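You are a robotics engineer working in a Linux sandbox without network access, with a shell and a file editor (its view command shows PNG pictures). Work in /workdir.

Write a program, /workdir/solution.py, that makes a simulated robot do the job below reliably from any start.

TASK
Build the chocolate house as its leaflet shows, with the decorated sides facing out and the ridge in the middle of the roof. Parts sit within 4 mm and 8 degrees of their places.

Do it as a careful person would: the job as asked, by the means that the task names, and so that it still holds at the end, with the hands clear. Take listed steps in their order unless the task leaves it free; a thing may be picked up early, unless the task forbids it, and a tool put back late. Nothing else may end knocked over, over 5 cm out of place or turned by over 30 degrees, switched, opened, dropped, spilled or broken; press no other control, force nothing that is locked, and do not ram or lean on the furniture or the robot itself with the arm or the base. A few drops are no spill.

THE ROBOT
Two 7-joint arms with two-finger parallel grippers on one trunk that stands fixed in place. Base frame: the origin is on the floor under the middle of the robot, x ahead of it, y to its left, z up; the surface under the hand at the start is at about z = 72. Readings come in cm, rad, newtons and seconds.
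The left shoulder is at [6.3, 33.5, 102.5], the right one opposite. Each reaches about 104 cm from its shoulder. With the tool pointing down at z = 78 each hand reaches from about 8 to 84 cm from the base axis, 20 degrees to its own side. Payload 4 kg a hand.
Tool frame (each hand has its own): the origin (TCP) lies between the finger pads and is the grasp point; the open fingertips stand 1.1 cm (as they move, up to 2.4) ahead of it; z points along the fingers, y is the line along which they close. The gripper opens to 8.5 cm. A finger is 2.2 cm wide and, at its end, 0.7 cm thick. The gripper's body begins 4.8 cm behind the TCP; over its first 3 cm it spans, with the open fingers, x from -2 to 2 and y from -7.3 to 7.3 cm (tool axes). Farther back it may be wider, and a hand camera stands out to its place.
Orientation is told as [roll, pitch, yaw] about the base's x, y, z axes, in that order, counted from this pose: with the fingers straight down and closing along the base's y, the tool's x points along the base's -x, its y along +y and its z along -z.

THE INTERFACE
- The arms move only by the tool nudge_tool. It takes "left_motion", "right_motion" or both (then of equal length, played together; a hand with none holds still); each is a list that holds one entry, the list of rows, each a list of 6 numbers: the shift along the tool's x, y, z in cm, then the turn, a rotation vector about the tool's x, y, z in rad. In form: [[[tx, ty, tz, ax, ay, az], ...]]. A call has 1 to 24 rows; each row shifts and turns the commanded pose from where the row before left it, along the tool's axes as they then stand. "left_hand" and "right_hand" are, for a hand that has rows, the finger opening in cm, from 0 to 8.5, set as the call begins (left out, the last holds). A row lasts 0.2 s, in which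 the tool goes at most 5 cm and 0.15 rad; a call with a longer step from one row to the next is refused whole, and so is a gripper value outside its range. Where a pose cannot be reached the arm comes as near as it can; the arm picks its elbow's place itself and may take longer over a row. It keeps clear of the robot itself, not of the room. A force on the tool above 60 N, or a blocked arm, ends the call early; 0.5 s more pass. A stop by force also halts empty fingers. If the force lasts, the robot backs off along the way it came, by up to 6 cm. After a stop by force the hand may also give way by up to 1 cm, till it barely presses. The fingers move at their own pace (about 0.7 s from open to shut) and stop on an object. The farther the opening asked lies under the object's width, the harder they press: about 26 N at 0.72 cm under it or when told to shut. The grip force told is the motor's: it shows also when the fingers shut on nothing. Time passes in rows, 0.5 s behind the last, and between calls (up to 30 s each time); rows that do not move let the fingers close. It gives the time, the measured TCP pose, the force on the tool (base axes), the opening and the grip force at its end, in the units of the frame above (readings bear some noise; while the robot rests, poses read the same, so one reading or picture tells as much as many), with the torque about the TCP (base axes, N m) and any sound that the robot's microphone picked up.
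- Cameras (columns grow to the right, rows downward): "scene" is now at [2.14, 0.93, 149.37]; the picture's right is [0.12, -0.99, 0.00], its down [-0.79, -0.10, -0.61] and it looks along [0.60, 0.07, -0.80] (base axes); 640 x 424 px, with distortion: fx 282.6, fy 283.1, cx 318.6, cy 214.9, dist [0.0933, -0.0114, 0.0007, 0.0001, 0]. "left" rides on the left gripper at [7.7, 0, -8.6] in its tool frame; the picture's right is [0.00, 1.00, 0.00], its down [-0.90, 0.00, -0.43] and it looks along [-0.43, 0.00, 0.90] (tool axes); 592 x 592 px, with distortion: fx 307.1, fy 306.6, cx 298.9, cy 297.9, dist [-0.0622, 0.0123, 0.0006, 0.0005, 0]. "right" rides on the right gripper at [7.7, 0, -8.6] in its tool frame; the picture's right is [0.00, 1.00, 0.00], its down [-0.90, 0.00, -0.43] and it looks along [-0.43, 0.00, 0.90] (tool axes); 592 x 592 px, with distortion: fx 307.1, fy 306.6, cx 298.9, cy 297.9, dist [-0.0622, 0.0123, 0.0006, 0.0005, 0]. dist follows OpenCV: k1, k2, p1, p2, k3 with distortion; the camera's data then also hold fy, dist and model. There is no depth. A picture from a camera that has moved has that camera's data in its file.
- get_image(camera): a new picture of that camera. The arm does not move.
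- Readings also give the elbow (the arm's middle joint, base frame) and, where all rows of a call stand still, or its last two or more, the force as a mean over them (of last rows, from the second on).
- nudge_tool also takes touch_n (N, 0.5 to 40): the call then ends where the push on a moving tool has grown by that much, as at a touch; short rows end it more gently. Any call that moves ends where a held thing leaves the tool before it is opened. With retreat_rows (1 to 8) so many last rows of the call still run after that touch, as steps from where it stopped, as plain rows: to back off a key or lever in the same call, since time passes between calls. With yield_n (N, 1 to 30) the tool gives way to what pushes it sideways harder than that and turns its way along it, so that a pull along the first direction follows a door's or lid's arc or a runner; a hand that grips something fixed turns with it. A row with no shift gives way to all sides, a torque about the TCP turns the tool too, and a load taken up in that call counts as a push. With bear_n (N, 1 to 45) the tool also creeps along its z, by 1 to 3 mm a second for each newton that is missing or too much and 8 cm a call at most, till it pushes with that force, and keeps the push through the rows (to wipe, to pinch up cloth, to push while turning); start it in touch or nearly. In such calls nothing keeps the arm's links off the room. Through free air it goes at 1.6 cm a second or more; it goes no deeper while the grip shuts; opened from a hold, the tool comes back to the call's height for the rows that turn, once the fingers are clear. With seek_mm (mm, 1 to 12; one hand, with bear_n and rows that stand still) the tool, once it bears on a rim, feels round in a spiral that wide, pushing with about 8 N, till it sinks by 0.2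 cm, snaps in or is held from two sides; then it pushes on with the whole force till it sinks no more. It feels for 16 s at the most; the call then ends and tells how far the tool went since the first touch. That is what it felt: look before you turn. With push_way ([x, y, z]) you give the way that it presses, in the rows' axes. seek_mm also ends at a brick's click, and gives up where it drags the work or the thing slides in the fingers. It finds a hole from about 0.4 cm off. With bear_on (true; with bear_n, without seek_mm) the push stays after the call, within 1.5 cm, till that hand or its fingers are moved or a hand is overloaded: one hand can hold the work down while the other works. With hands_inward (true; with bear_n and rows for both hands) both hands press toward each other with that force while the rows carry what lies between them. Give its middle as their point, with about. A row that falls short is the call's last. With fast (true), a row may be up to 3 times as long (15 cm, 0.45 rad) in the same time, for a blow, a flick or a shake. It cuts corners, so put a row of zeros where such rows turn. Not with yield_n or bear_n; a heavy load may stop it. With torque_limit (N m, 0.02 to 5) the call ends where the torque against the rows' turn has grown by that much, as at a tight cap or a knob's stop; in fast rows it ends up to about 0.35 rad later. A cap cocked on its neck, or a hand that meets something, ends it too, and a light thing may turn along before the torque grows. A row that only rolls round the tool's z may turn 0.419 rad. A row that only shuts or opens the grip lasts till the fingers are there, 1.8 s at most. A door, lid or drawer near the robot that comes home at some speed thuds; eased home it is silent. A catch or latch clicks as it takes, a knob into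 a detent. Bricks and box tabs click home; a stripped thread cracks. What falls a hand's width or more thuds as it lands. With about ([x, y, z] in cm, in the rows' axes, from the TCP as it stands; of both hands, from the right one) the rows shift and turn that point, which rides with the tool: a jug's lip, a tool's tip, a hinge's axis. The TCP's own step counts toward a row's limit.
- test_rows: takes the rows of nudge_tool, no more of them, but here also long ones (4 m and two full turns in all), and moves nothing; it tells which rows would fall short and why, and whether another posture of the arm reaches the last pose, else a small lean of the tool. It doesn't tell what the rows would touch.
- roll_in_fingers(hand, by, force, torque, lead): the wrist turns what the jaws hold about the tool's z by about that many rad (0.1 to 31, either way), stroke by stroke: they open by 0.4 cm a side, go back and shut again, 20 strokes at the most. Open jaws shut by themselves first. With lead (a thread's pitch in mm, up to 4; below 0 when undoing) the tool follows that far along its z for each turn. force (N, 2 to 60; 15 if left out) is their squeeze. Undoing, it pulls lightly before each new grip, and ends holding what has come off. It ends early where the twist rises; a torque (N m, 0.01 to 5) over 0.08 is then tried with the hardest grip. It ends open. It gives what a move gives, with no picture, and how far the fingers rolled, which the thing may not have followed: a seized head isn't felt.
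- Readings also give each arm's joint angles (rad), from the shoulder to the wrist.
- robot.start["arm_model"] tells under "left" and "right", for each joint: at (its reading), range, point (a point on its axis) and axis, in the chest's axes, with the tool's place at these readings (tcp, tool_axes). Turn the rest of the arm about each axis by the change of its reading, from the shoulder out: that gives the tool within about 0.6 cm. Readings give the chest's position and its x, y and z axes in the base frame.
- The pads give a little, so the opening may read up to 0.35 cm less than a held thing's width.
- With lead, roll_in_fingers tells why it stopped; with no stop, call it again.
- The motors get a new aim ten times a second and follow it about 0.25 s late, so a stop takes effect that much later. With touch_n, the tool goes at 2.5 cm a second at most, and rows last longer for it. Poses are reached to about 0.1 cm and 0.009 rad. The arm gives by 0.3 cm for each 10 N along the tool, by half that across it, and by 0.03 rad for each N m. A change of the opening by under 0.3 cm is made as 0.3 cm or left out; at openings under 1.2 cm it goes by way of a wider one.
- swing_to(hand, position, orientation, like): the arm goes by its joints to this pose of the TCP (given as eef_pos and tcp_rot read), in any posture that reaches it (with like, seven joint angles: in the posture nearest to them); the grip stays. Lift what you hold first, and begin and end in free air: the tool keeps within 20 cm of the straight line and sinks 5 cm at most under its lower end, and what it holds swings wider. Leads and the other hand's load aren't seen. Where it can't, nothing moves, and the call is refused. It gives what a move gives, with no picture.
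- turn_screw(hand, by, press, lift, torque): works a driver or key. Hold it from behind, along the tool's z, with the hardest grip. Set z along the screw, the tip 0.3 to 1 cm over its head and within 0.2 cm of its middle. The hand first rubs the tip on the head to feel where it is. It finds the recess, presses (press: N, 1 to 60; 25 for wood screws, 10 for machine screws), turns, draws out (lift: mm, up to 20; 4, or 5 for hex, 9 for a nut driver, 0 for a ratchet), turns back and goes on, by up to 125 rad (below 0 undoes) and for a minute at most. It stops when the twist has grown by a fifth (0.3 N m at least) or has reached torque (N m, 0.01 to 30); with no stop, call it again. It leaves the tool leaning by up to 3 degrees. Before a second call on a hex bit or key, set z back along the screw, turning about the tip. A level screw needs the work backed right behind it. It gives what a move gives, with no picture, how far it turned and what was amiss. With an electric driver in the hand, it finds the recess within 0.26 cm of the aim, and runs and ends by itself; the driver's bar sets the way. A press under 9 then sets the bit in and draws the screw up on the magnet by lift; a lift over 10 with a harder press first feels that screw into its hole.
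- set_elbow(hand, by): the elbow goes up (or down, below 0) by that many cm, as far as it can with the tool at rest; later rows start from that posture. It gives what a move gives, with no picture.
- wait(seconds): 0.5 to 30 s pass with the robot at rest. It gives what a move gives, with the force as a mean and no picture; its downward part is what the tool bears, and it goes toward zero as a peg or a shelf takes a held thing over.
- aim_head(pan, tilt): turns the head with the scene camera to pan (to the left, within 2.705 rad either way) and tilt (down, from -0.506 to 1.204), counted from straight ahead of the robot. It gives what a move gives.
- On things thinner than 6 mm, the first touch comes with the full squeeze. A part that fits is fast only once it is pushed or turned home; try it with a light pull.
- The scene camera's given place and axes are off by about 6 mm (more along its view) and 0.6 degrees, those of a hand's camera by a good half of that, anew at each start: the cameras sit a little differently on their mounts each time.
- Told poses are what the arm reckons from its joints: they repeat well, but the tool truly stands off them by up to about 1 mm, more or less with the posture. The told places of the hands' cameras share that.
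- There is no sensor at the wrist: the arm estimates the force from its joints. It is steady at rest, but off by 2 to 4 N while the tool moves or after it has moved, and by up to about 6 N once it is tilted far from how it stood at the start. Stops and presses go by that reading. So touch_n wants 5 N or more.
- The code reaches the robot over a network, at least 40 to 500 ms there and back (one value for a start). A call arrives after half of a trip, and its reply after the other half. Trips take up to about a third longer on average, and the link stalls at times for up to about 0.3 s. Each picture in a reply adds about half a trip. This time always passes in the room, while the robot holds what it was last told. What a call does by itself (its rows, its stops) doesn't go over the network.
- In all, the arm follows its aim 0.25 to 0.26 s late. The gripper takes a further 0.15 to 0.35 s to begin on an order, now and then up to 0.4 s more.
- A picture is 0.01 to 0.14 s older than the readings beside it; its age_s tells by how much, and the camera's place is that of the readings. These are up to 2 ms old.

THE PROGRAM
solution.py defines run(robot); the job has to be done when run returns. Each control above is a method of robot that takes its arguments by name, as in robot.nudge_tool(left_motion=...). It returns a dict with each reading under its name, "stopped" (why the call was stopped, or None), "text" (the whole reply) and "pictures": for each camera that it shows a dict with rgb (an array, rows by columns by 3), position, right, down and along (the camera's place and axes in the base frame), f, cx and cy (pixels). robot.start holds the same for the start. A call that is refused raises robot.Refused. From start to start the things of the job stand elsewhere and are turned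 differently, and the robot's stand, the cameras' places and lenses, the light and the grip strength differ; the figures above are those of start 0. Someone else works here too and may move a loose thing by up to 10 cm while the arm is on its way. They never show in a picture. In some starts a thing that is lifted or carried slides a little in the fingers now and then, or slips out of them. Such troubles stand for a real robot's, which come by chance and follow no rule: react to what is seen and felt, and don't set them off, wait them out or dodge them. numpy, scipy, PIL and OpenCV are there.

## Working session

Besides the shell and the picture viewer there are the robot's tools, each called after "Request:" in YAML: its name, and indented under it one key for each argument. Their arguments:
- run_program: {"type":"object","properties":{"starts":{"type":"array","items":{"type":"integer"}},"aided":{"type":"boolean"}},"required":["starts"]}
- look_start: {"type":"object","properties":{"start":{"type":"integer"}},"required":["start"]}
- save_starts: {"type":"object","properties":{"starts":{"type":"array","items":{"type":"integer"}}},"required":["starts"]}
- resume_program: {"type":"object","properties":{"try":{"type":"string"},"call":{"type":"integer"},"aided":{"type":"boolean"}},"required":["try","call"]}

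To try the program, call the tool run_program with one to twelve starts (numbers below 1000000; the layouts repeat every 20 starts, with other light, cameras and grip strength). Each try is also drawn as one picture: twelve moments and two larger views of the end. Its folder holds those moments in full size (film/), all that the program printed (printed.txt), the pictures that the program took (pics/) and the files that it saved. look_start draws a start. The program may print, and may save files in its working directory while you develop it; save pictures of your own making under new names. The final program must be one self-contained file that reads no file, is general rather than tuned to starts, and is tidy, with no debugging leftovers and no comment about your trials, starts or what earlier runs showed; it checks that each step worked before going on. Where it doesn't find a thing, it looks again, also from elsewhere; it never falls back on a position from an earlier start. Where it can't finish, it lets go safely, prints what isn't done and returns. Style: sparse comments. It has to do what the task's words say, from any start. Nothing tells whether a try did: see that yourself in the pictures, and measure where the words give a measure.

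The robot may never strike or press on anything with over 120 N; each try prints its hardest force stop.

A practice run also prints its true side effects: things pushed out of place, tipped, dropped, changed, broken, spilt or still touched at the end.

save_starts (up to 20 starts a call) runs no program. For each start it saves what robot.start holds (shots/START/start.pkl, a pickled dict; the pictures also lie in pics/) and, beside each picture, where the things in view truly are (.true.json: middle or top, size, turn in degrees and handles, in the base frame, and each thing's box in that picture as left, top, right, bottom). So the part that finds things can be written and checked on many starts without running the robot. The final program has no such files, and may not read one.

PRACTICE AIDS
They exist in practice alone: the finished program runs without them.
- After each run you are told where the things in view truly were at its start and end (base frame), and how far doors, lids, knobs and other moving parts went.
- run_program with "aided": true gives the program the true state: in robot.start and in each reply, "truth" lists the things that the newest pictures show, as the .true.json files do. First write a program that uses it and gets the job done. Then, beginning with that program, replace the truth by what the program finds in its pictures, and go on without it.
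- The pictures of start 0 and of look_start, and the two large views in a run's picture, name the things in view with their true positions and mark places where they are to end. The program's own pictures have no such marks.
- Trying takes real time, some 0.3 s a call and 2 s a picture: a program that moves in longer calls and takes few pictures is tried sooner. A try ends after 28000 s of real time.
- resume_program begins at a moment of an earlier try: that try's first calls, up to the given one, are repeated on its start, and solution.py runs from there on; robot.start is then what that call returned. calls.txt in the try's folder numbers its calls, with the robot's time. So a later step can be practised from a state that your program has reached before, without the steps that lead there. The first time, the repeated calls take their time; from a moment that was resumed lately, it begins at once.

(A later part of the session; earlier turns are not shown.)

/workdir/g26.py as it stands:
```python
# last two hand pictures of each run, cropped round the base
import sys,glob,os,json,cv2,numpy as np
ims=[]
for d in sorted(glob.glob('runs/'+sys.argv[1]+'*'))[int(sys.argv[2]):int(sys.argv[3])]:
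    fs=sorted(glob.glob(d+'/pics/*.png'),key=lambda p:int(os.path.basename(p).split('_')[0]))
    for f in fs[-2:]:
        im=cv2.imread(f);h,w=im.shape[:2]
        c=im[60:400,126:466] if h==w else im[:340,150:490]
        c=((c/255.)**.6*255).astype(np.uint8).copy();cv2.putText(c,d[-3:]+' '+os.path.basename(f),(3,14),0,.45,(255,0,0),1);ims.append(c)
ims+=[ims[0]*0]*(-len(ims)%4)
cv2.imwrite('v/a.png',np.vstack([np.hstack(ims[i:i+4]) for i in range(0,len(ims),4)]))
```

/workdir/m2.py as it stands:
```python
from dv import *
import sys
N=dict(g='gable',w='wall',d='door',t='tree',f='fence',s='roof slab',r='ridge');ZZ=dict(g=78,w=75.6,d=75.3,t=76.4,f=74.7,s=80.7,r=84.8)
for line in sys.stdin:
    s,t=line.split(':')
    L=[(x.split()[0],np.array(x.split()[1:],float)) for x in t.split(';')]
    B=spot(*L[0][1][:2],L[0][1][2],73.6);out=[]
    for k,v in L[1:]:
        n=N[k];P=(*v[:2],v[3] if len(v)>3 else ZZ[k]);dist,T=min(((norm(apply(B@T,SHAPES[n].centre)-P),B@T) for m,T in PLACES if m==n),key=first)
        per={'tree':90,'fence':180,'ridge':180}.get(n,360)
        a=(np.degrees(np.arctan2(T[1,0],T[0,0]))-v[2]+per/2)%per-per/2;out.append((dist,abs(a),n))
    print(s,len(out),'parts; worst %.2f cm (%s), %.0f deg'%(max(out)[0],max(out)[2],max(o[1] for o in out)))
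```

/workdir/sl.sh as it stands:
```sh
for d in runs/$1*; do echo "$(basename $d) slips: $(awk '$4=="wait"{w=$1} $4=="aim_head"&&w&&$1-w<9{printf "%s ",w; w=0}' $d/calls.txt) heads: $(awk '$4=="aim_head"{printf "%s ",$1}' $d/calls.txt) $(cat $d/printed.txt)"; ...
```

Request:
run_program:
  starts: [2100,2121,2142,2163,2184,2205,2226,2247,2268,2289]

```text
start 2100: the program ran to its end; ended at 838 s after 395 calls; force stops 0; side effects: none; picture: runs/053_start2100/film.png
truly, at the start (base frame, cm): chocolate house base middle [65.6, 6.3, 72.8], turned -97.0 degrees; chocolate gable middle [73.9, -19.4, 78.0], turned -97.0 degrees; chocolate gable middle [66.9, -18.6, 78.0], turned -97.0 degrees; chocolate wall middle [60.0, -17.8, 75.6], turned -97.0 degrees; chocolate wall middle [53.0, -17.0, 75.6], turned -97.0 degrees; chocolate door middle [61.0, 29.2, 75.3], turned -67.0 degrees; chocolate tree middle [54.6, 26.0, 76.4], turned -67.0 degrees; chocolate tree middle [48.2, 31.6, 76.4], turned -67.0 degrees; chocolate fence middle [57.9, 36.5, 74.7], turned -67.0 degrees; chocolate fence middle [53.1, 34.5, 74.7], turned -67.0 degrees; chocolate roof slab middle [70.7, 38.5, 76.2], turned -67.0 degrees; chocolate roof slab middle [64.8, 36.0, 76.2], turned -67.0 degrees; chocolate ridge middle [47.8, 6.3, 74.2], turned 14.0 degrees; roof holder middle [60.4, 34.1, 72.8], turned -67.0 degrees; wall holder middle [63.4, -18.2, 72.8], turned -97.0 degrees; chocolate house leaflet middle [90.7, 30.4, 85.3], turned -93.0 degrees
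truly, at the end (base frame, cm): chocolate house base middle [65.6, 6.3, 72.8], turned -97.0 degrees; chocolate gable middle [63.0, 6.6, 78.0], turned -97.0 degrees; chocolate gable middle [72.3, 5.4, 78.0], turned 83.0 degrees; chocolate wall middle [67.1, 1.9, 75.6], turned -7.0 degrees; chocolate door middle [61.8, 6.7, 75.3], turned -97.0 degrees; chocolate tree middle [64.1, 14.8, 76.4], turned 173.0 degrees; chocolate tree middle [61.9, -1.5, 76.4], turned 172.0 degrees; chocolate fence middle [59.4, 12.3, 74.7], turned -98.0 degrees; chocolate fence middle [58.1, 2.0, 74.7], turned -97.0 degrees; chocolate roof slab middle [67.3, 3.5, 80.7], turned -7.0 degrees; chocolate roof slab middle [67.9, 8.6, 80.7], turned 173.0 degrees; chocolate ridge middle [67.5, 6.0, 84.8], turned -97.0 degrees; wide stock bag middle [57.0, 66.0, 76.0], turned 86.0 degrees; roof holder middle [60.3, 34.1, 72.8], turned -67.0 degrees

start 2121: the program ran to its end; ended at 750 s after 369 calls; force stops 0; side effects: none; picture: runs/053_start2121/film.png
truly, at the start (base frame, cm): chocolate house base middle [49.7, 3.3, 72.8], turned -96.0 degrees; chocolate gable middle [59.3, -20.2, 78.0], turned -90.0 degrees; chocolate gable middle [52.3, -20.2, 78.0], turned -90.0 degrees; chocolate wall middle [45.3, -20.1, 75.6], turned -90.0 degrees; chocolate wall middle [38.3, -20.1, 75.6], turned -90.0 degrees; chocolate door middle [42.1, 24.8, 75.3], turned -104.0 degrees; chocolate tree middle [35.1, 26.2, 76.4], turned -104.0 degrees; chocolate tree middle [33.5, 34.6, 76.4], turned -104.0 degrees; chocolate fence middle [44.1, 32.5, 74.7], turned -104.0 degrees; chocolate fence middle [39.1, 33.8, 74.7], turned -104.0 degrees; chocolate roof slab middle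 [55.6, 26.3, 76.2], turned -104.0 degrees; chocolate roof slab middle [49.3, 27.9, 76.2], turned -104.0 degrees; chocolate ridge middle [32.5, 4.2, 74.2], turned 4.0 degrees; wall holder middle [48.8, -20.2, 72.8], turned -90.0 degrees; roof holder middle [44.7, 29.1, 72.8], turned -104.0 degrees; chocolate house leaflet middle [77.9, 23.7, 85.3], turned -99.0 degrees
truly, at the end (base frame, cm): chocolate house base middle [49.7, 3.3, 72.8], turned -96.0 degrees; chocolate gable middle [56.4, 2.6, 78.0], turned 84.0 degrees; chocolate gable middle [47.0, 3.5, 78.0], turned -96.0 degrees; chocolate wall middle [51.3, -1.1, 75.6], turned -6.0 degrees; chocolate door middle [45.9, 3.7, 75.3], turned -96.0 degrees; chocolate tree middle [46.4, -4.6, 76.4], turned 174.0 degrees; chocolate tree middle [47.9, 11.7, 76.4], turned -5.0 degrees; chocolate fence middle [42.3, -1.2, 74.7], turned 84.0 degrees; chocolate fence middle [43.4, 9.1, 74.7], turned 84.0 degrees; chocolate roof slab middle [52.0, 5.6, 80.7], turned 174.0 degrees; chocolate roof slab middle [51.5, 0.5, 80.7], turned -6.0 degrees; chocolate ridge middle [51.7, 3.1, 84.8], turned 84.0 degrees; wide stock bag middle [42.0, 61.0, 76.0], turned 86.0 degrees; roof holder middle [44.7, 29.1, 72.8], turned -104.0 degrees; green tea sachet middle [40.5, 76.9, 72.3], turned 111.0 degrees; wall holder middle [48.8, -20.2, 72.8], turned -90.0 degrees

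start 2142: the program ran to its end; ended at 852 s after 391 calls; force stops 0; side effects: none; picture: runs/053_start2142/film.png
truly, at the start (base frame, cm): chocolate house base middle [49.0, 3.7, 72.8], turned 108.0 degrees; chocolate gable middle [58.7, -22.2, 78.0], turned -92.0 degrees; chocolate gable middle [51.7, -22.0, 78.0], turned -92.0 degrees; chocolate wall middle [44.7, -21.8, 75.6], turned -92.0 degrees; chocolate wall middle [37.7, -21.6, 75.6], turned -92.0 degrees; chocolate door middle [43.6, 24.1, 75.3], turned -92.0 degrees; chocolate tree middle [36.5, 24.0, 76.4], turned -92.0 degrees; chocolate tree middle [33.0, 31.8, 76.4], turned -92.0 degrees; chocolate fence middle [43.9, 32.1, 74.7], turned -92.0 degrees; chocolate fence middle [38.7, 32.3, 74.7], turned -92.0 degrees; chocolate roof slab middle [56.4, 28.6, 76.2], turned -92.0 degrees; chocolate roof slab middle [49.9, 28.8, 76.2], turned -92.0 degrees; chocolate ridge middle [30.8, -14.6, 74.2], turned 176.0 degrees; wall holder middle [48.2, -21.9, 72.8], turned -92.0 degrees; roof holder middle [45.2, 28.9, 72.8], turned -92.0 degrees; chocolate house leaflet middle [74.3, 30.3, 85.3], turned -92.0 degrees
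truly, at the end (base frame, cm): chocolate house base middle [49.0, 3.7, 72.8], turned 108.0 degrees; chocolate gable middle [51.6, 4.5, 78.0], turned 108.0 degrees; chocolate gable middle [42.6, 1.5, 78.0], turned -72.0 degrees; chocolate wall middle [48.5, -1.0, 75.6], turned 18.0 degrees; chocolate door middle [52.6, 4.8, 75.3], turned 108.0 degrees; chocolate tree middle [54.0, -3.3, 76.4], turned -162.0 degrees; chocolate tree middle [48.9, 12.3, 76.4], turned 18.0 degrees; chocolate fence middle [53.9, 10.8, 74.7], turned 109.0 degrees; chocolate fence middle [57.2, 0.9, 74.7], turned -71.0 degrees; chocolate roof slab middle [46.2, 5.4, 80.7], turned -162.0 degrees; chocolate roof slab middle [48.0, 0.6, 80.7], turned 18.0 degrees; chocolate ridge middle [47.1, 3.0, 84.8], turned 108.0 degrees; wide stock bag middle [42.0, 61.0, 76.0], turned 86.0 degrees; roof holder middle [45.1, 28.9, 72.8], turned -92.0 degrees; wall holder middle [48.2, -21.9, 72.8], turned -92.0 degrees; green tea sachet middle [40.5, 76.9, 72.3], turned 111.0 degrees

start 2163: the program ran to its end; ended at 1315 s after 492 calls; force stops 0; side effects: none; picture: runs/053_start2163/film.png
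truly, at the start (base frame, cm): chocolate house base middle [48.9, -4.9, 72.8], turned -90.0 degrees; chocolate gable middle [62.0, -36.4, 78.0], turned -102.0 degrees; chocolate gable middle [55.1, -35.0, 78.0], turned -102.0 degrees; chocolate wall middle [48.3, -33.5, 75.6], turned -102.0 degrees; chocolate wall middle [41.4, -32.1, 75.6], turned -102.0 degrees; chocolate door middle [41.8, 12.9, 75.3], turned -99.0 degrees; chocolate tree middle [34.7, 13.6, 76.4], turned -99.0 degrees; chocolate tree middle [32.2, 21.7, 76.4], turned -99.0 degrees; chocolate fence middle [43.0, 20.8, 74.7], turned -99.0 degrees; chocolate fence middle [37.8, 21.6, 74.7], turned -99.0 degrees; chocolate roof slab middle [55.0, 15.8, 76.2], turned -99.0 degrees; chocolate roof slab middle [48.6, 16.7, 76.2], turned -99.0 degrees; chocolate ridge middle [32.8, -7.6, 74.2], turned -151.0 degrees; wall holder middle [51.7, -34.3, 72.8], turned -102.0 degrees; roof holder middle [43.9, 17.4, 72.8], turned -99.0 degrees; chocolate house leaflet middle [72.3, 19.1, 85.3], turned -87.0 degrees
truly, at the end (base frame, cm): chocolate house base middle [48.9, -4.9, 72.8], turned -90.0 degrees; chocolate gable middle [46.2, -4.9, 78.0], turned -90.0 degrees; chocolate gable middle [55.6, -4.9, 78.0], turned 90.0 degrees; chocolate wall middle [50.9, -9.1, 75.6], turned 0.0 degrees; chocolate door middle [45.0, -4.9, 75.3], turned -90.0 degrees; chocolate tree middle [46.3, -13.2, 76.4], turned -180.0 degrees; chocolate tree middle [46.2, 3.3, 76.4], turned 1.0 degrees; chocolate fence middle [41.9, 0.2, 74.7], turned -90.0 degrees; chocolate fence middle [42.0, -10.2, 74.7], turned 90.0 degrees; chocolate roof slab middle [50.9, -2.3, 80.7], turned -180.0 degrees; chocolate roof slab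 middle [51.0, -7.5, 80.7], turned 0.0 degrees; chocolate ridge middle [50.8, -4.9, 84.8], turned 90.0 degrees; wide stock bag middle [42.0, 51.0, 76.0], turned 86.0 degrees; wall holder middle [51.4, -34.2, 72.8], turned -102.0 degrees; green tea sachet middle [40.6, 66.9, 72.3], turned 111.0 degrees; tub lid middle [37.1, 75.5, 77.4], turned 127.0 degrees

start 2184: the program ran to its end; ended at 791 s after 377 calls; force stops 0; side effects: none; picture: runs/053_start2184/film.png
truly, at the start (base frame, cm): chocolate house base middle [61.6, 3.1, 72.8], turned 4.0 degrees; chocolate gable middle [77.3, -16.8, 78.0], turned -90.0 degrees; chocolate gable middle [70.3, -16.7, 78.0], turned -90.0 degrees; chocolate wall middle [63.3, -16.7, 75.6], turned -90.0 degrees; chocolate wall middle [56.3, -16.6, 75.6], turned -90.0 degrees; chocolate door middle [51.9, 19.7, 75.3], turned -92.0 degrees; chocolate tree middle [44.7, 19.5, 76.4], turned -92.0 degrees; chocolate tree middle [41.3, 27.3, 76.4], turned -92.0 degrees; chocolate fence middle [52.1, 27.7, 74.7], turned -92.0 degrees; chocolate fence middle [46.9, 27.8, 74.7], turned -92.0 degrees; chocolate roof slab middle [64.6, 24.1, 76.2], turned -92.0 degrees; chocolate roof slab middle [58.1, 24.3, 76.2], turned -92.0 degrees; chocolate ridge middle [42.5, 8.5, 74.2], turned -36.0 degrees; roof holder middle [53.4, 24.5, 72.8], turned -92.0 degrees; wall holder middle [66.8, -16.7, 72.8], turned -90.0 degrees; wide stock bag middle [52.0, 61.0, 76.0], turned 86.0 degrees
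truly, at the end (base frame, cm): chocolate house base middle [61.6, 3.0, 72.8], turned 4.0 degrees; chocolate gable middle [61.1, 9.7, 78.0], turned -176.0 degrees; chocolate gable middle [61.8, 0.3, 78.0], turned 4.0 degrees; chocolate wall middle [65.7, 5.3, 75.6], turned 94.0 degrees; chocolate wall middle [57.3, 4.7, 75.6], turned -86.0 degrees; chocolate tree middle [70.0, 1.0, 76.4], turned -86.0 degrees; chocolate tree middle [53.6, -0.1, 76.4], turned 94.0 degrees; chocolate fence middle [67.3, -3.5, 74.7], turned 4.0 degrees; chocolate fence middle [56.9, -4.2, 74.7], turned -176.0 degrees; chocolate roof slab middle [58.9, 4.8, 80.7], turned -86.0 degrees; chocolate roof slab middle [64.0, 5.1, 80.7], turned 94.0 degrees; chocolate ridge middle [61.5, 5.0, 84.8], turned 4.0 degrees; wide stock bag middle [52.0, 61.0, 76.0], turned 86.0 degrees; roof holder middle [53.4, 24.5, 72.8], turned -92.0 degrees

start 2205: the program ran to its end; ended at 836 s after 371 calls; force stops 0; side effects: none; picture: runs/053_start2205/film.png
truly, at the start (base frame, cm): chocolate house base middle [58.9, 0.8, 72.8], turned -87.0 degrees; chocolate gable middle [66.2, -20.6, 78.0], turned -83.0 degrees; chocolate gable middle [59.2, -21.4, 78.0], turned -83.0 degrees; chocolate wall middle [52.3, -22.3, 75.6], turned -83.0 degrees; chocolate wall middle [45.3, -23.1, 75.6], turned -83.0 degrees; chocolate door middle [56.3, 23.1, 75.3], turned -70.0 degrees; chocolate tree middle [49.8, 20.3, 76.4], turned -70.0 degrees; chocolate tree middle [43.7, 26.3, 76.4], turned -70.0 degrees; chocolate fence middle [53.6, 30.6, 74.7], turned -70.0 degrees; chocolate fence middle [48.7, 28.9, 74.7], turned -70.0 degrees; chocolate roof slab middle [66.6, 32.0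, 76.2], turned -70.0 degrees; chocolate roof slab middle [60.5, 29.7, 76.2], turned -70.0 degrees; chocolate ridge middle [43.7, 5.5, 74.2], turned 15.0 degrees; wall holder middle [55.8, -21.9, 72.8], turned -83.0 degrees; roof holder middle [56.0, 28.1, 72.8], turned -70.0 degrees; wide stock bag middle [52.0, 61.0, 76.0], turned 86.0 degrees
truly, at the end (base frame, cm): chocolate house base middle [58.9, 0.9, 72.8], turned -87.0 degrees; chocolate gable middle [65.6, 1.3, 78.0], turned 94.0 degrees; chocolate gable middle [56.2, 0.7, 78.0], turned -87.0 degrees; chocolate wall middle [61.1, -3.2, 75.6], turned 3.0 degrees; chocolate door middle [55.1, 0.7, 75.3], turned -87.0 degrees; chocolate tree middle [56.8, -7.4, 76.4], turned 3.0 degrees; chocolate tree middle [55.8, 8.9, 76.4], turned 3.0 degrees; chocolate fence middle [51.7, 5.7, 74.7], turned -87.0 degrees; chocolate fence middle [52.3, -4.7, 74.7], turned -86.0 degrees; chocolate roof slab middle [61.2, -1.6, 80.7], turned 4.0 degrees; chocolate roof slab middle [60.6, 3.6, 80.7], turned -176.0 degrees; chocolate ridge middle [60.9, 1.0, 84.8], turned -86.0 degrees; wide stock bag middle [52.0, 61.0, 76.0], turned 86.0 degrees; roof holder middle [56.0, 28.1, 72.8], turned -70.0 degrees

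start 2226: the program ran to its end; ended at 767 s after 375 calls; force stops 0; side effects: none; picture: runs/053_start2226/film.png
truly, at the start (base frame, cm): chocolate house base middle [57.4, 2.6, 72.8], turned -100.0 degrees; chocolate gable middle [65.9, -22.3, 78.0], turned -90.0 degrees; chocolate gable middle [58.9, -22.3, 78.0], turned -90.0 degrees; chocolate wall middle [51.9, -22.2, 75.6], turned -90.0 degrees; chocolate wall middle [44.9, -22.2, 75.6], turned -90.0 degrees; chocolate door middle [48.0, 21.3, 75.3], turned -89.0 degrees; chocolate tree middle [40.9, 20.8, 76.4], turned -89.0 degrees; chocolate tree middle [37.1, 28.4, 76.4], turned -89.0 degrees; chocolate fence middle [47.8, 29.3, 74.7], turned -89.0 degrees; chocolate fence middle [42.6, 29.2, 74.7], turned -89.0 degrees; chocolate roof slab middle [60.5, 26.4, 76.2], turned -89.0 degrees; chocolate roof slab middle [54.0, 26.3, 76.2], turned -89.0 degrees; chocolate ridge middle [39.8, -1.2, 74.2], turned 176.0 degrees; wall holder middle [55.4, -22.2, 72.8], turned -90.0 degrees; roof holder middle [49.3, 26.2, 72.8], turned -89.0 degrees; chocolate house leaflet middle [81.0, 26.9, 85.3], turned -93.0 degrees
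truly, at the end (base frame, cm): chocolate house base middle [57.4, 2.6, 72.8], turned -100.0 degrees; chocolate gable middle [64.0, 1.4, 78.0], turned 80.0 degrees; chocolate gable middle [54.7, 3.1, 78.0], turned -100.0 degrees; chocolate wall middle [58.6, -1.9, 75.6], turned -10.0 degrees; chocolate door middle [53.6, 3.3, 75.3], turned -100.0 degrees; chocolate tree middle [53.3, -5.0, 76.4], turned -100.0 degrees; chocolate tree middle [56.4, 11.1, 76.4], turned -10.0 degrees; chocolate fence middle [49.7, -1.3, 74.7], turned 80.0 degrees; chocolate fence middle [51.6, 9.0, 74.7], turned 80.0 degrees; chocolate roof slab middle [58.9, -0.3, 80.7], turned -10.0 degrees; chocolate roof slab middle [59.8, 4.8, 80.7], turned 170.0 degrees; chocolate ridge middle [59.4, 2.2, 84.8], turned 80.0 degrees; wide stock bag middle [47.0, 61.0, 76.0], turned 86.0 degrees; roof holder middle [49.3, 26.1, 72.8], turned -89.0 degrees; green tea sachet middle [45.5, 76.9, 72.3], turned 111.0 degrees; wall holder middle [55.4, -22.2, 72.8], turned -90.0 degrees

start 2247: the program ran to its end; ended at 892 s after 409 calls; force stops 0; side effects: none; picture: runs/053_start2247/film.png
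truly, at the start (base frame, cm): chocolate house base middle [50.7, -5.7, 72.8], turned -93.0 degrees; chocolate gable middle [60.2, -37.5, 78.0], turned -109.0 degrees; chocolate gable middle [53.5, -35.3, 78.0], turned -109.0 degrees; chocolate wall middle [46.9, -33.1, 75.6], turned -109.0 degrees; chocolate wall middle [40.3, -30.8, 75.6], turned -109.0 degrees; chocolate door middle [46.1, 13.2, 75.3], turned -84.0 degrees; chocolate tree middle [39.1, 12.1, 76.4], turned -84.0 degrees; chocolate tree middle [34.6, 19.3, 76.4], turned -84.0 degrees; chocolate fence middle [45.3, 21.1, 74.7], turned -84.0 degrees; chocolate fence middle [40.1, 20.6, 74.7], turned -84.0 degrees; chocolate roof slab middle [58.2, 19.2, 76.2], turned -84.0 degrees; chocolate roof slab middle [51.8, 18.5, 76.2], turned -84.0 degrees; chocolate ridge middle [33.4, -14.0, 74.2], turned -16.0 degrees; roof holder middle [47.0, 18.1, 72.8], turned -84.0 degrees; chocolate house leaflet middle [78.5, 16.8, 85.3], turned -96.0 degrees; wall holder middle [50.2, -34.2, 72.8], turned -109.0 degrees
truly, at the end (base frame, cm): chocolate house base middle [50.7, -5.7, 72.8], turned -93.0 degrees; chocolate gable middle [48.0, -5.6, 78.0], turned -94.0 degrees; chocolate wall middle [52.4, -10.1, 75.6], turned -3.0 degrees; chocolate door middle [46.9, -5.5, 75.3], turned -93.0 degrees; chocolate tree middle [47.6, -13.8, 76.4], turned -93.0 degrees; chocolate tree middle [48.6, 2.6, 76.4], turned -3.0 degrees; chocolate fence middle [44.1, -0.1, 74.7], turned -93.0 degrees; chocolate fence middle [43.5, -10.5, 74.7], turned -94.0 degrees; chocolate roof slab middle [52.6, -8.4, 80.7], turned -4.0 degrees; chocolate roof slab middle [52.8, -3.3, 80.7], turned 176.0 degrees; chocolate ridge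 middle [52.7, -5.9, 84.8], turned 86.0 degrees; wide stock bag middle [42.0, 51.0, 76.0], turned 86.0 degrees; wall holder middle [50.2, -34.2, 72.8], turned -109.0 degrees; green tea sachet middle [40.5, 66.9, 72.3], turned 111.0 degrees; tub lid middle [37.0, 75.5, 77.4], turned 127.0 degrees; food tub middle [37.0, 75.5, 74.6], turned 127.0 degrees

start 2268: the program ran to its end; ended at 747 s after 370 calls; force stops 0; side effects: none; picture: runs/053_start2268/film.png
truly, at the start (base frame, cm): chocolate house base middle [58.3, -4.3, 72.8], turned -90.0 degrees; chocolate gable middle [68.3, -30.6, 78.0], turned -99.0 degrees; chocolate gable middle [61.4, -29.5, 78.0], turned -99.0 degrees; chocolate wall middle [54.5, -28.5, 75.6], turned -99.0 degrees; chocolate wall middle [47.6, -27.5, 75.6], turned -99.0 degrees; chocolate door middle [52.7, 20.4, 75.3], turned -84.0 degrees; chocolate tree middle [45.7, 19.3, 76.4], turned -84.0 degrees; chocolate tree middle [41.2, 26.6, 76.4], turned -84.0 degrees; chocolate fence middle [51.9, 28.4, 74.7], turned -84.0 degrees; chocolate fence middle [46.7, 27.9, 74.7], turned -84.0 degrees; chocolate roof slab middle [64.8, 26.5, 76.2], turned -84.0 degrees; chocolate roof slab middle [58.3, 25.9, 76.2], turned -84.0 degrees; chocolate ridge middle [40.9, 8.3, 74.2], turned -168.0 degrees; roof holder middle [53.6, 25.4, 72.8], turned -84.0 degrees; wall holder middle [57.9, -29.0, 72.8], turned -99.0 degrees; chocolate house leaflet middle [84.9, 25.4, 85.3], turned -93.0 degrees
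truly, at the end (base frame, cm): chocolate house base middle [58.3, -4.3, 72.8], turned -89.0 degrees; chocolate gable middle [55.6, -4.4, 78.0], turned -89.0 degrees; chocolate door middle [54.4, -4.4, 75.3], turned -89.0 degrees; chocolate tree middle [55.8, -12.6, 76.4], turned -90.0 degrees; chocolate tree middle [55.6, 3.8, 76.4], turned 1.0 degrees; chocolate fence middle [51.3, 0.8, 74.7], turned 90.0 degrees; chocolate fence middle [51.4, -9.6, 74.7], turned 91.0 degrees; chocolate roof slab middle [60.4, -6.9, 80.7], turned 1.0 degrees; chocolate roof slab middle [60.3, -1.8, 80.7], turned -179.0 degrees; chocolate ridge middle [60.4, -4.4, 84.8], turned 91.0 degrees; wide stock bag middle [52.0, 56.0, 76.0], turned 86.0 degrees; roof holder middle [53.6, 25.4, 72.8], turned -84.0 degrees; wall holder middle [57.9, -29.0, 72.8], turned -98.0 degrees; green tea sachet middle [50.5, 71.9, 72.3], turned 111.0 degrees; tub lid middle [47.0, 80.5, 77.4], turned 127.0 degrees

start 2289: the program ran to its end; ended at 1023 s after 415 calls; force stops 0; side effects: none; picture: runs/053_start2289/film.png
truly, at the start (base frame, cm): chocolate house base middle [46.1, 6.9, 72.8], turned 86.0 degrees; chocolate gable middle [52.3, -14.2, 78.0], turned -62.0 degrees; chocolate gable middle [46.1, -17.5, 78.0], turned -62.0 degrees; chocolate wall middle [39.9, -20.8, 75.6], turned -62.0 degrees; chocolate wall middle [33.7, -24.1, 75.6], turned -62.0 degrees; chocolate door middle [40.6, 27.6, 75.3], turned -85.0 degrees; chocolate tree middle [33.6, 26.6, 76.4], turned -85.0 degrees; chocolate tree middle [29.2, 33.9, 76.4], turned -85.0 degrees; chocolate fence middle [39.9, 35.6, 74.7], turned -85.0 degrees; chocolate fence middle [34.7, 35.1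, 74.7], turned -85.0 degrees; chocolate roof slab middle [52.8, 33.6, 76.2], turned -85.0 degrees; chocolate roof slab middle [46.3, 33.0, 76.2], turned -85.0 degrees; chocolate ridge middle [27.8, 6.4, 74.2], turned -31.0 degrees; chocolate house leaflet middle [71.7, 30.0, 85.3], turned -83.0 degrees; roof holder middle [41.6, 32.5, 72.8], turned -85.0 degrees; wall holder middle [43.0, -19.1, 72.8], turned -62.0 degrees
truly, at the end (base frame, cm): chocolate house base middle [46.0, 6.9, 72.8], turned 86.0 degrees; chocolate gable middle [39.3, 7.4, 78.0], turned -94.0 degrees; chocolate gable middle [48.7, 6.7, 78.0], turned 86.0 degrees; chocolate wall middle [43.7, 2.9, 75.6], turned -4.0 degrees; chocolate door middle [49.9, 6.7, 75.3], turned 86.0 degrees; chocolate tree middle [48.1, -1.4, 76.4], turned 176.0 degrees; chocolate tree middle [49.2, 14.9, 76.4], turned -4.0 degrees; chocolate fence middle [52.6, 1.3, 74.7], turned -94.0 degrees; chocolate fence middle [53.3, 11.7, 74.7], turned -94.0 degrees; chocolate roof slab middle [43.9, 4.5, 80.7], turned -4.0 degrees; chocolate roof slab middle [44.2, 9.6, 80.7], turned 176.0 degrees; chocolate ridge middle [44.1, 7.0, 84.8], turned 86.0 degrees; wide stock bag middle [37.0, 66.0, 76.0], turned 86.0 degrees; roof holder middle [41.6, 32.5, 72.8], turned -85.0 degrees; wall holder middle [43.0, -19.1, 72.8], turned -62.0 degrees
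```

```bash
cd /workdir && bash sl.sh 053; cat runs/053_*/printed.txt; python3 g26.py 053 0 10; python3 m2.py <<'E'
2100:b 65.6 6.3 -97;g 63.0 6.6 -97;g 72.3 5.4 83;w 67.1 1.9 -7;d 61.8 6.7 -97;t 64.1 14.8 173;t 61.9 -1.5 172;f 59.4 12.3 -98;f 58.1 2.0 -97;s 67.3 3.5 -7;s 67.9 8.6 173;r 67.5 6.0 -97
2121:b 49.7 3.3 -96;g 56.4 2.6 84;g 47.0 3.5 -96;w 51.3 -1.1 -6;d 45.9 3.7 -96;t 46.4 -4.6 174;t 47.9 11.7 -5;f 42.3 -1.2 84;f 43.4 9.1 84;s 52.0 5.6 174;s 51.5 0.5 -6;r 51.7 3.1 84
2142:b 49.0 3.7 108;g 51.6 4.5 108;g 42.6 1.5 -72;w 48.5 -1.0 18;d 52.6 4.8 108;t 54.0 -3.3 -162;t 48.9 12.3 18;f 53.9 10.8 109;f 57.2 0.9 -71;s 46.2 5.4 -162;s 48.0 0.6 18;r 47.1 3.0 108
2163:b 48.9 -4.9 -90;g 46.2 -4.9 -90;g 55.6 -4.9 90;w 50.9 -9.1 0;d 45.0 -4.9 -90;t 46.3 -13.2 -180;t 46.2 3.3 1;f 41.9 0.2 -90;f 42.0 -10.2 90;s 50.9 -2.3 -180;s 51.0 -7.5 0;r 50.8 -4.9 90
2184:b 61.6 3.0 4;g 61.1 9.7 -176;g 61.8 0.3 4;w 65.7 5.3 94;w 57.3 4.7 -86;t 70.0 1.0 -86;t 53.6 -0.1 94;f 67.3 -3.5 4;f 56.9 -4.2 -176;s 58.9 4.8 -86;s 64.0 5.1 94;r 61.5 5.0 4
2205:b 58.9 0.9 -87;g 65.6 1.3 94;g 56.2 0.7 -87;w 61.1 -3.2 3;d 55.1 0.7 -87;t 56.8 -7.4 3;t 55.8 8.9 3;f 51.7 5.7 -87;f 52.3 -4.7 -86;s 61.2 -1.6 4;s 60.6 3.6 -176;r 60.9 1.0 -86
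2226:b 57.4 2.6 -100;g 64.0 1.4 80;g 54.7 3.1 -100;w 58.6 -1.9 -10;d 53.6 3.3 -100;t 53.3 -5.0 -100;t 56.4 11.1 -10;f 49.7 -1.3 80;f 51.6 9.0 80;s 58.9 -0.3 -10;s 59.8 4.8 170;r 59.4 2.2 80
2247:b 50.7 -5.7 -93;g 48.0 -5.6 -94;w 52.4 -10.1 -3;d 46.9 -5.5 -93;t 47.6 -13.8 -93;t 48.6 2.6 -3;f 44.1 -0.1 -93;f 43.5 -10.5 -94;s 52.6 -8.4 -4;s 52.8 -3.3 176;r 52.7 -5.9 86
2268:b 58.3 -4.3 -89;g 55.6 -4.4 -89;d 54.4 -4.4 -89;t 55.8 -12.6 -90;t 55.6 3.8 1;f 51.3 0.8 90;f 51.4 -9.6 91;s 60.4 -6.9 1;s 60.3 -1.8 -179;r 60.4 -4.4 91
2289:b 46.0 6.9 86;g 39.3 7.4 -94;g 48.7 6.7 86;w 43.7 2.9 -4;d 49.9 6.7 86;t 48.1 -1.4 176;t 49.2 14.9 -4;f 52.6 1.3 -94;f 53.3 11.7 -94;s 43.9 4.5 -4;s 44.2 9.6 176;r 44.1 7.0 86
E
```

```text
053_start2100 slips: 181  heads: 6 8 10 12 14 32 186  
053_start2121 slips:  heads: 7 9 11 13 15 34  
053_start2142 slips:  heads: 6 8 10 12 14 32 233  
053_start2163 slips: 131 187  heads: 7 9 11 13 15 36 137 192 209  
053_start2184 slips:  heads: 7 9 11 13 15 34  
053_start2205 slips:  heads: 7 9 11 13 15 34  
053_start2226 slips:  heads: 7 9 11 13 15 34  
053_start2247 slips: 329  heads: 7 9 11 13 15 35 334  
053_start2268 slips:  heads: 7 9 11 13 15 33  
053_start2289 slips: 252  heads: 7 9 11 13 15 34 257  
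2100 11 parts; worst 0.13 cm (tree), 1 deg
2121 11 parts; worst 0.15 cm (tree), 1 deg
2142 11 parts; worst 0.15 cm (roof slab), 1 deg
2163 11 parts; worst 0.14 cm (fence), 1 deg
2184 11 parts; worst 0.08 cm (tree), 0 deg
2205 11 parts; worst 0.18 cm (roof slab), 1 deg
2226 11 parts; worst 0.15 cm (tree), 0 deg
2247 10 parts; worst 0.13 cm (wall), 1 deg
2268 9 parts; worst 0.18 cm (ridge), 1 deg
2289 11 parts; worst 0.12 cm (ridge), 0 deg
```

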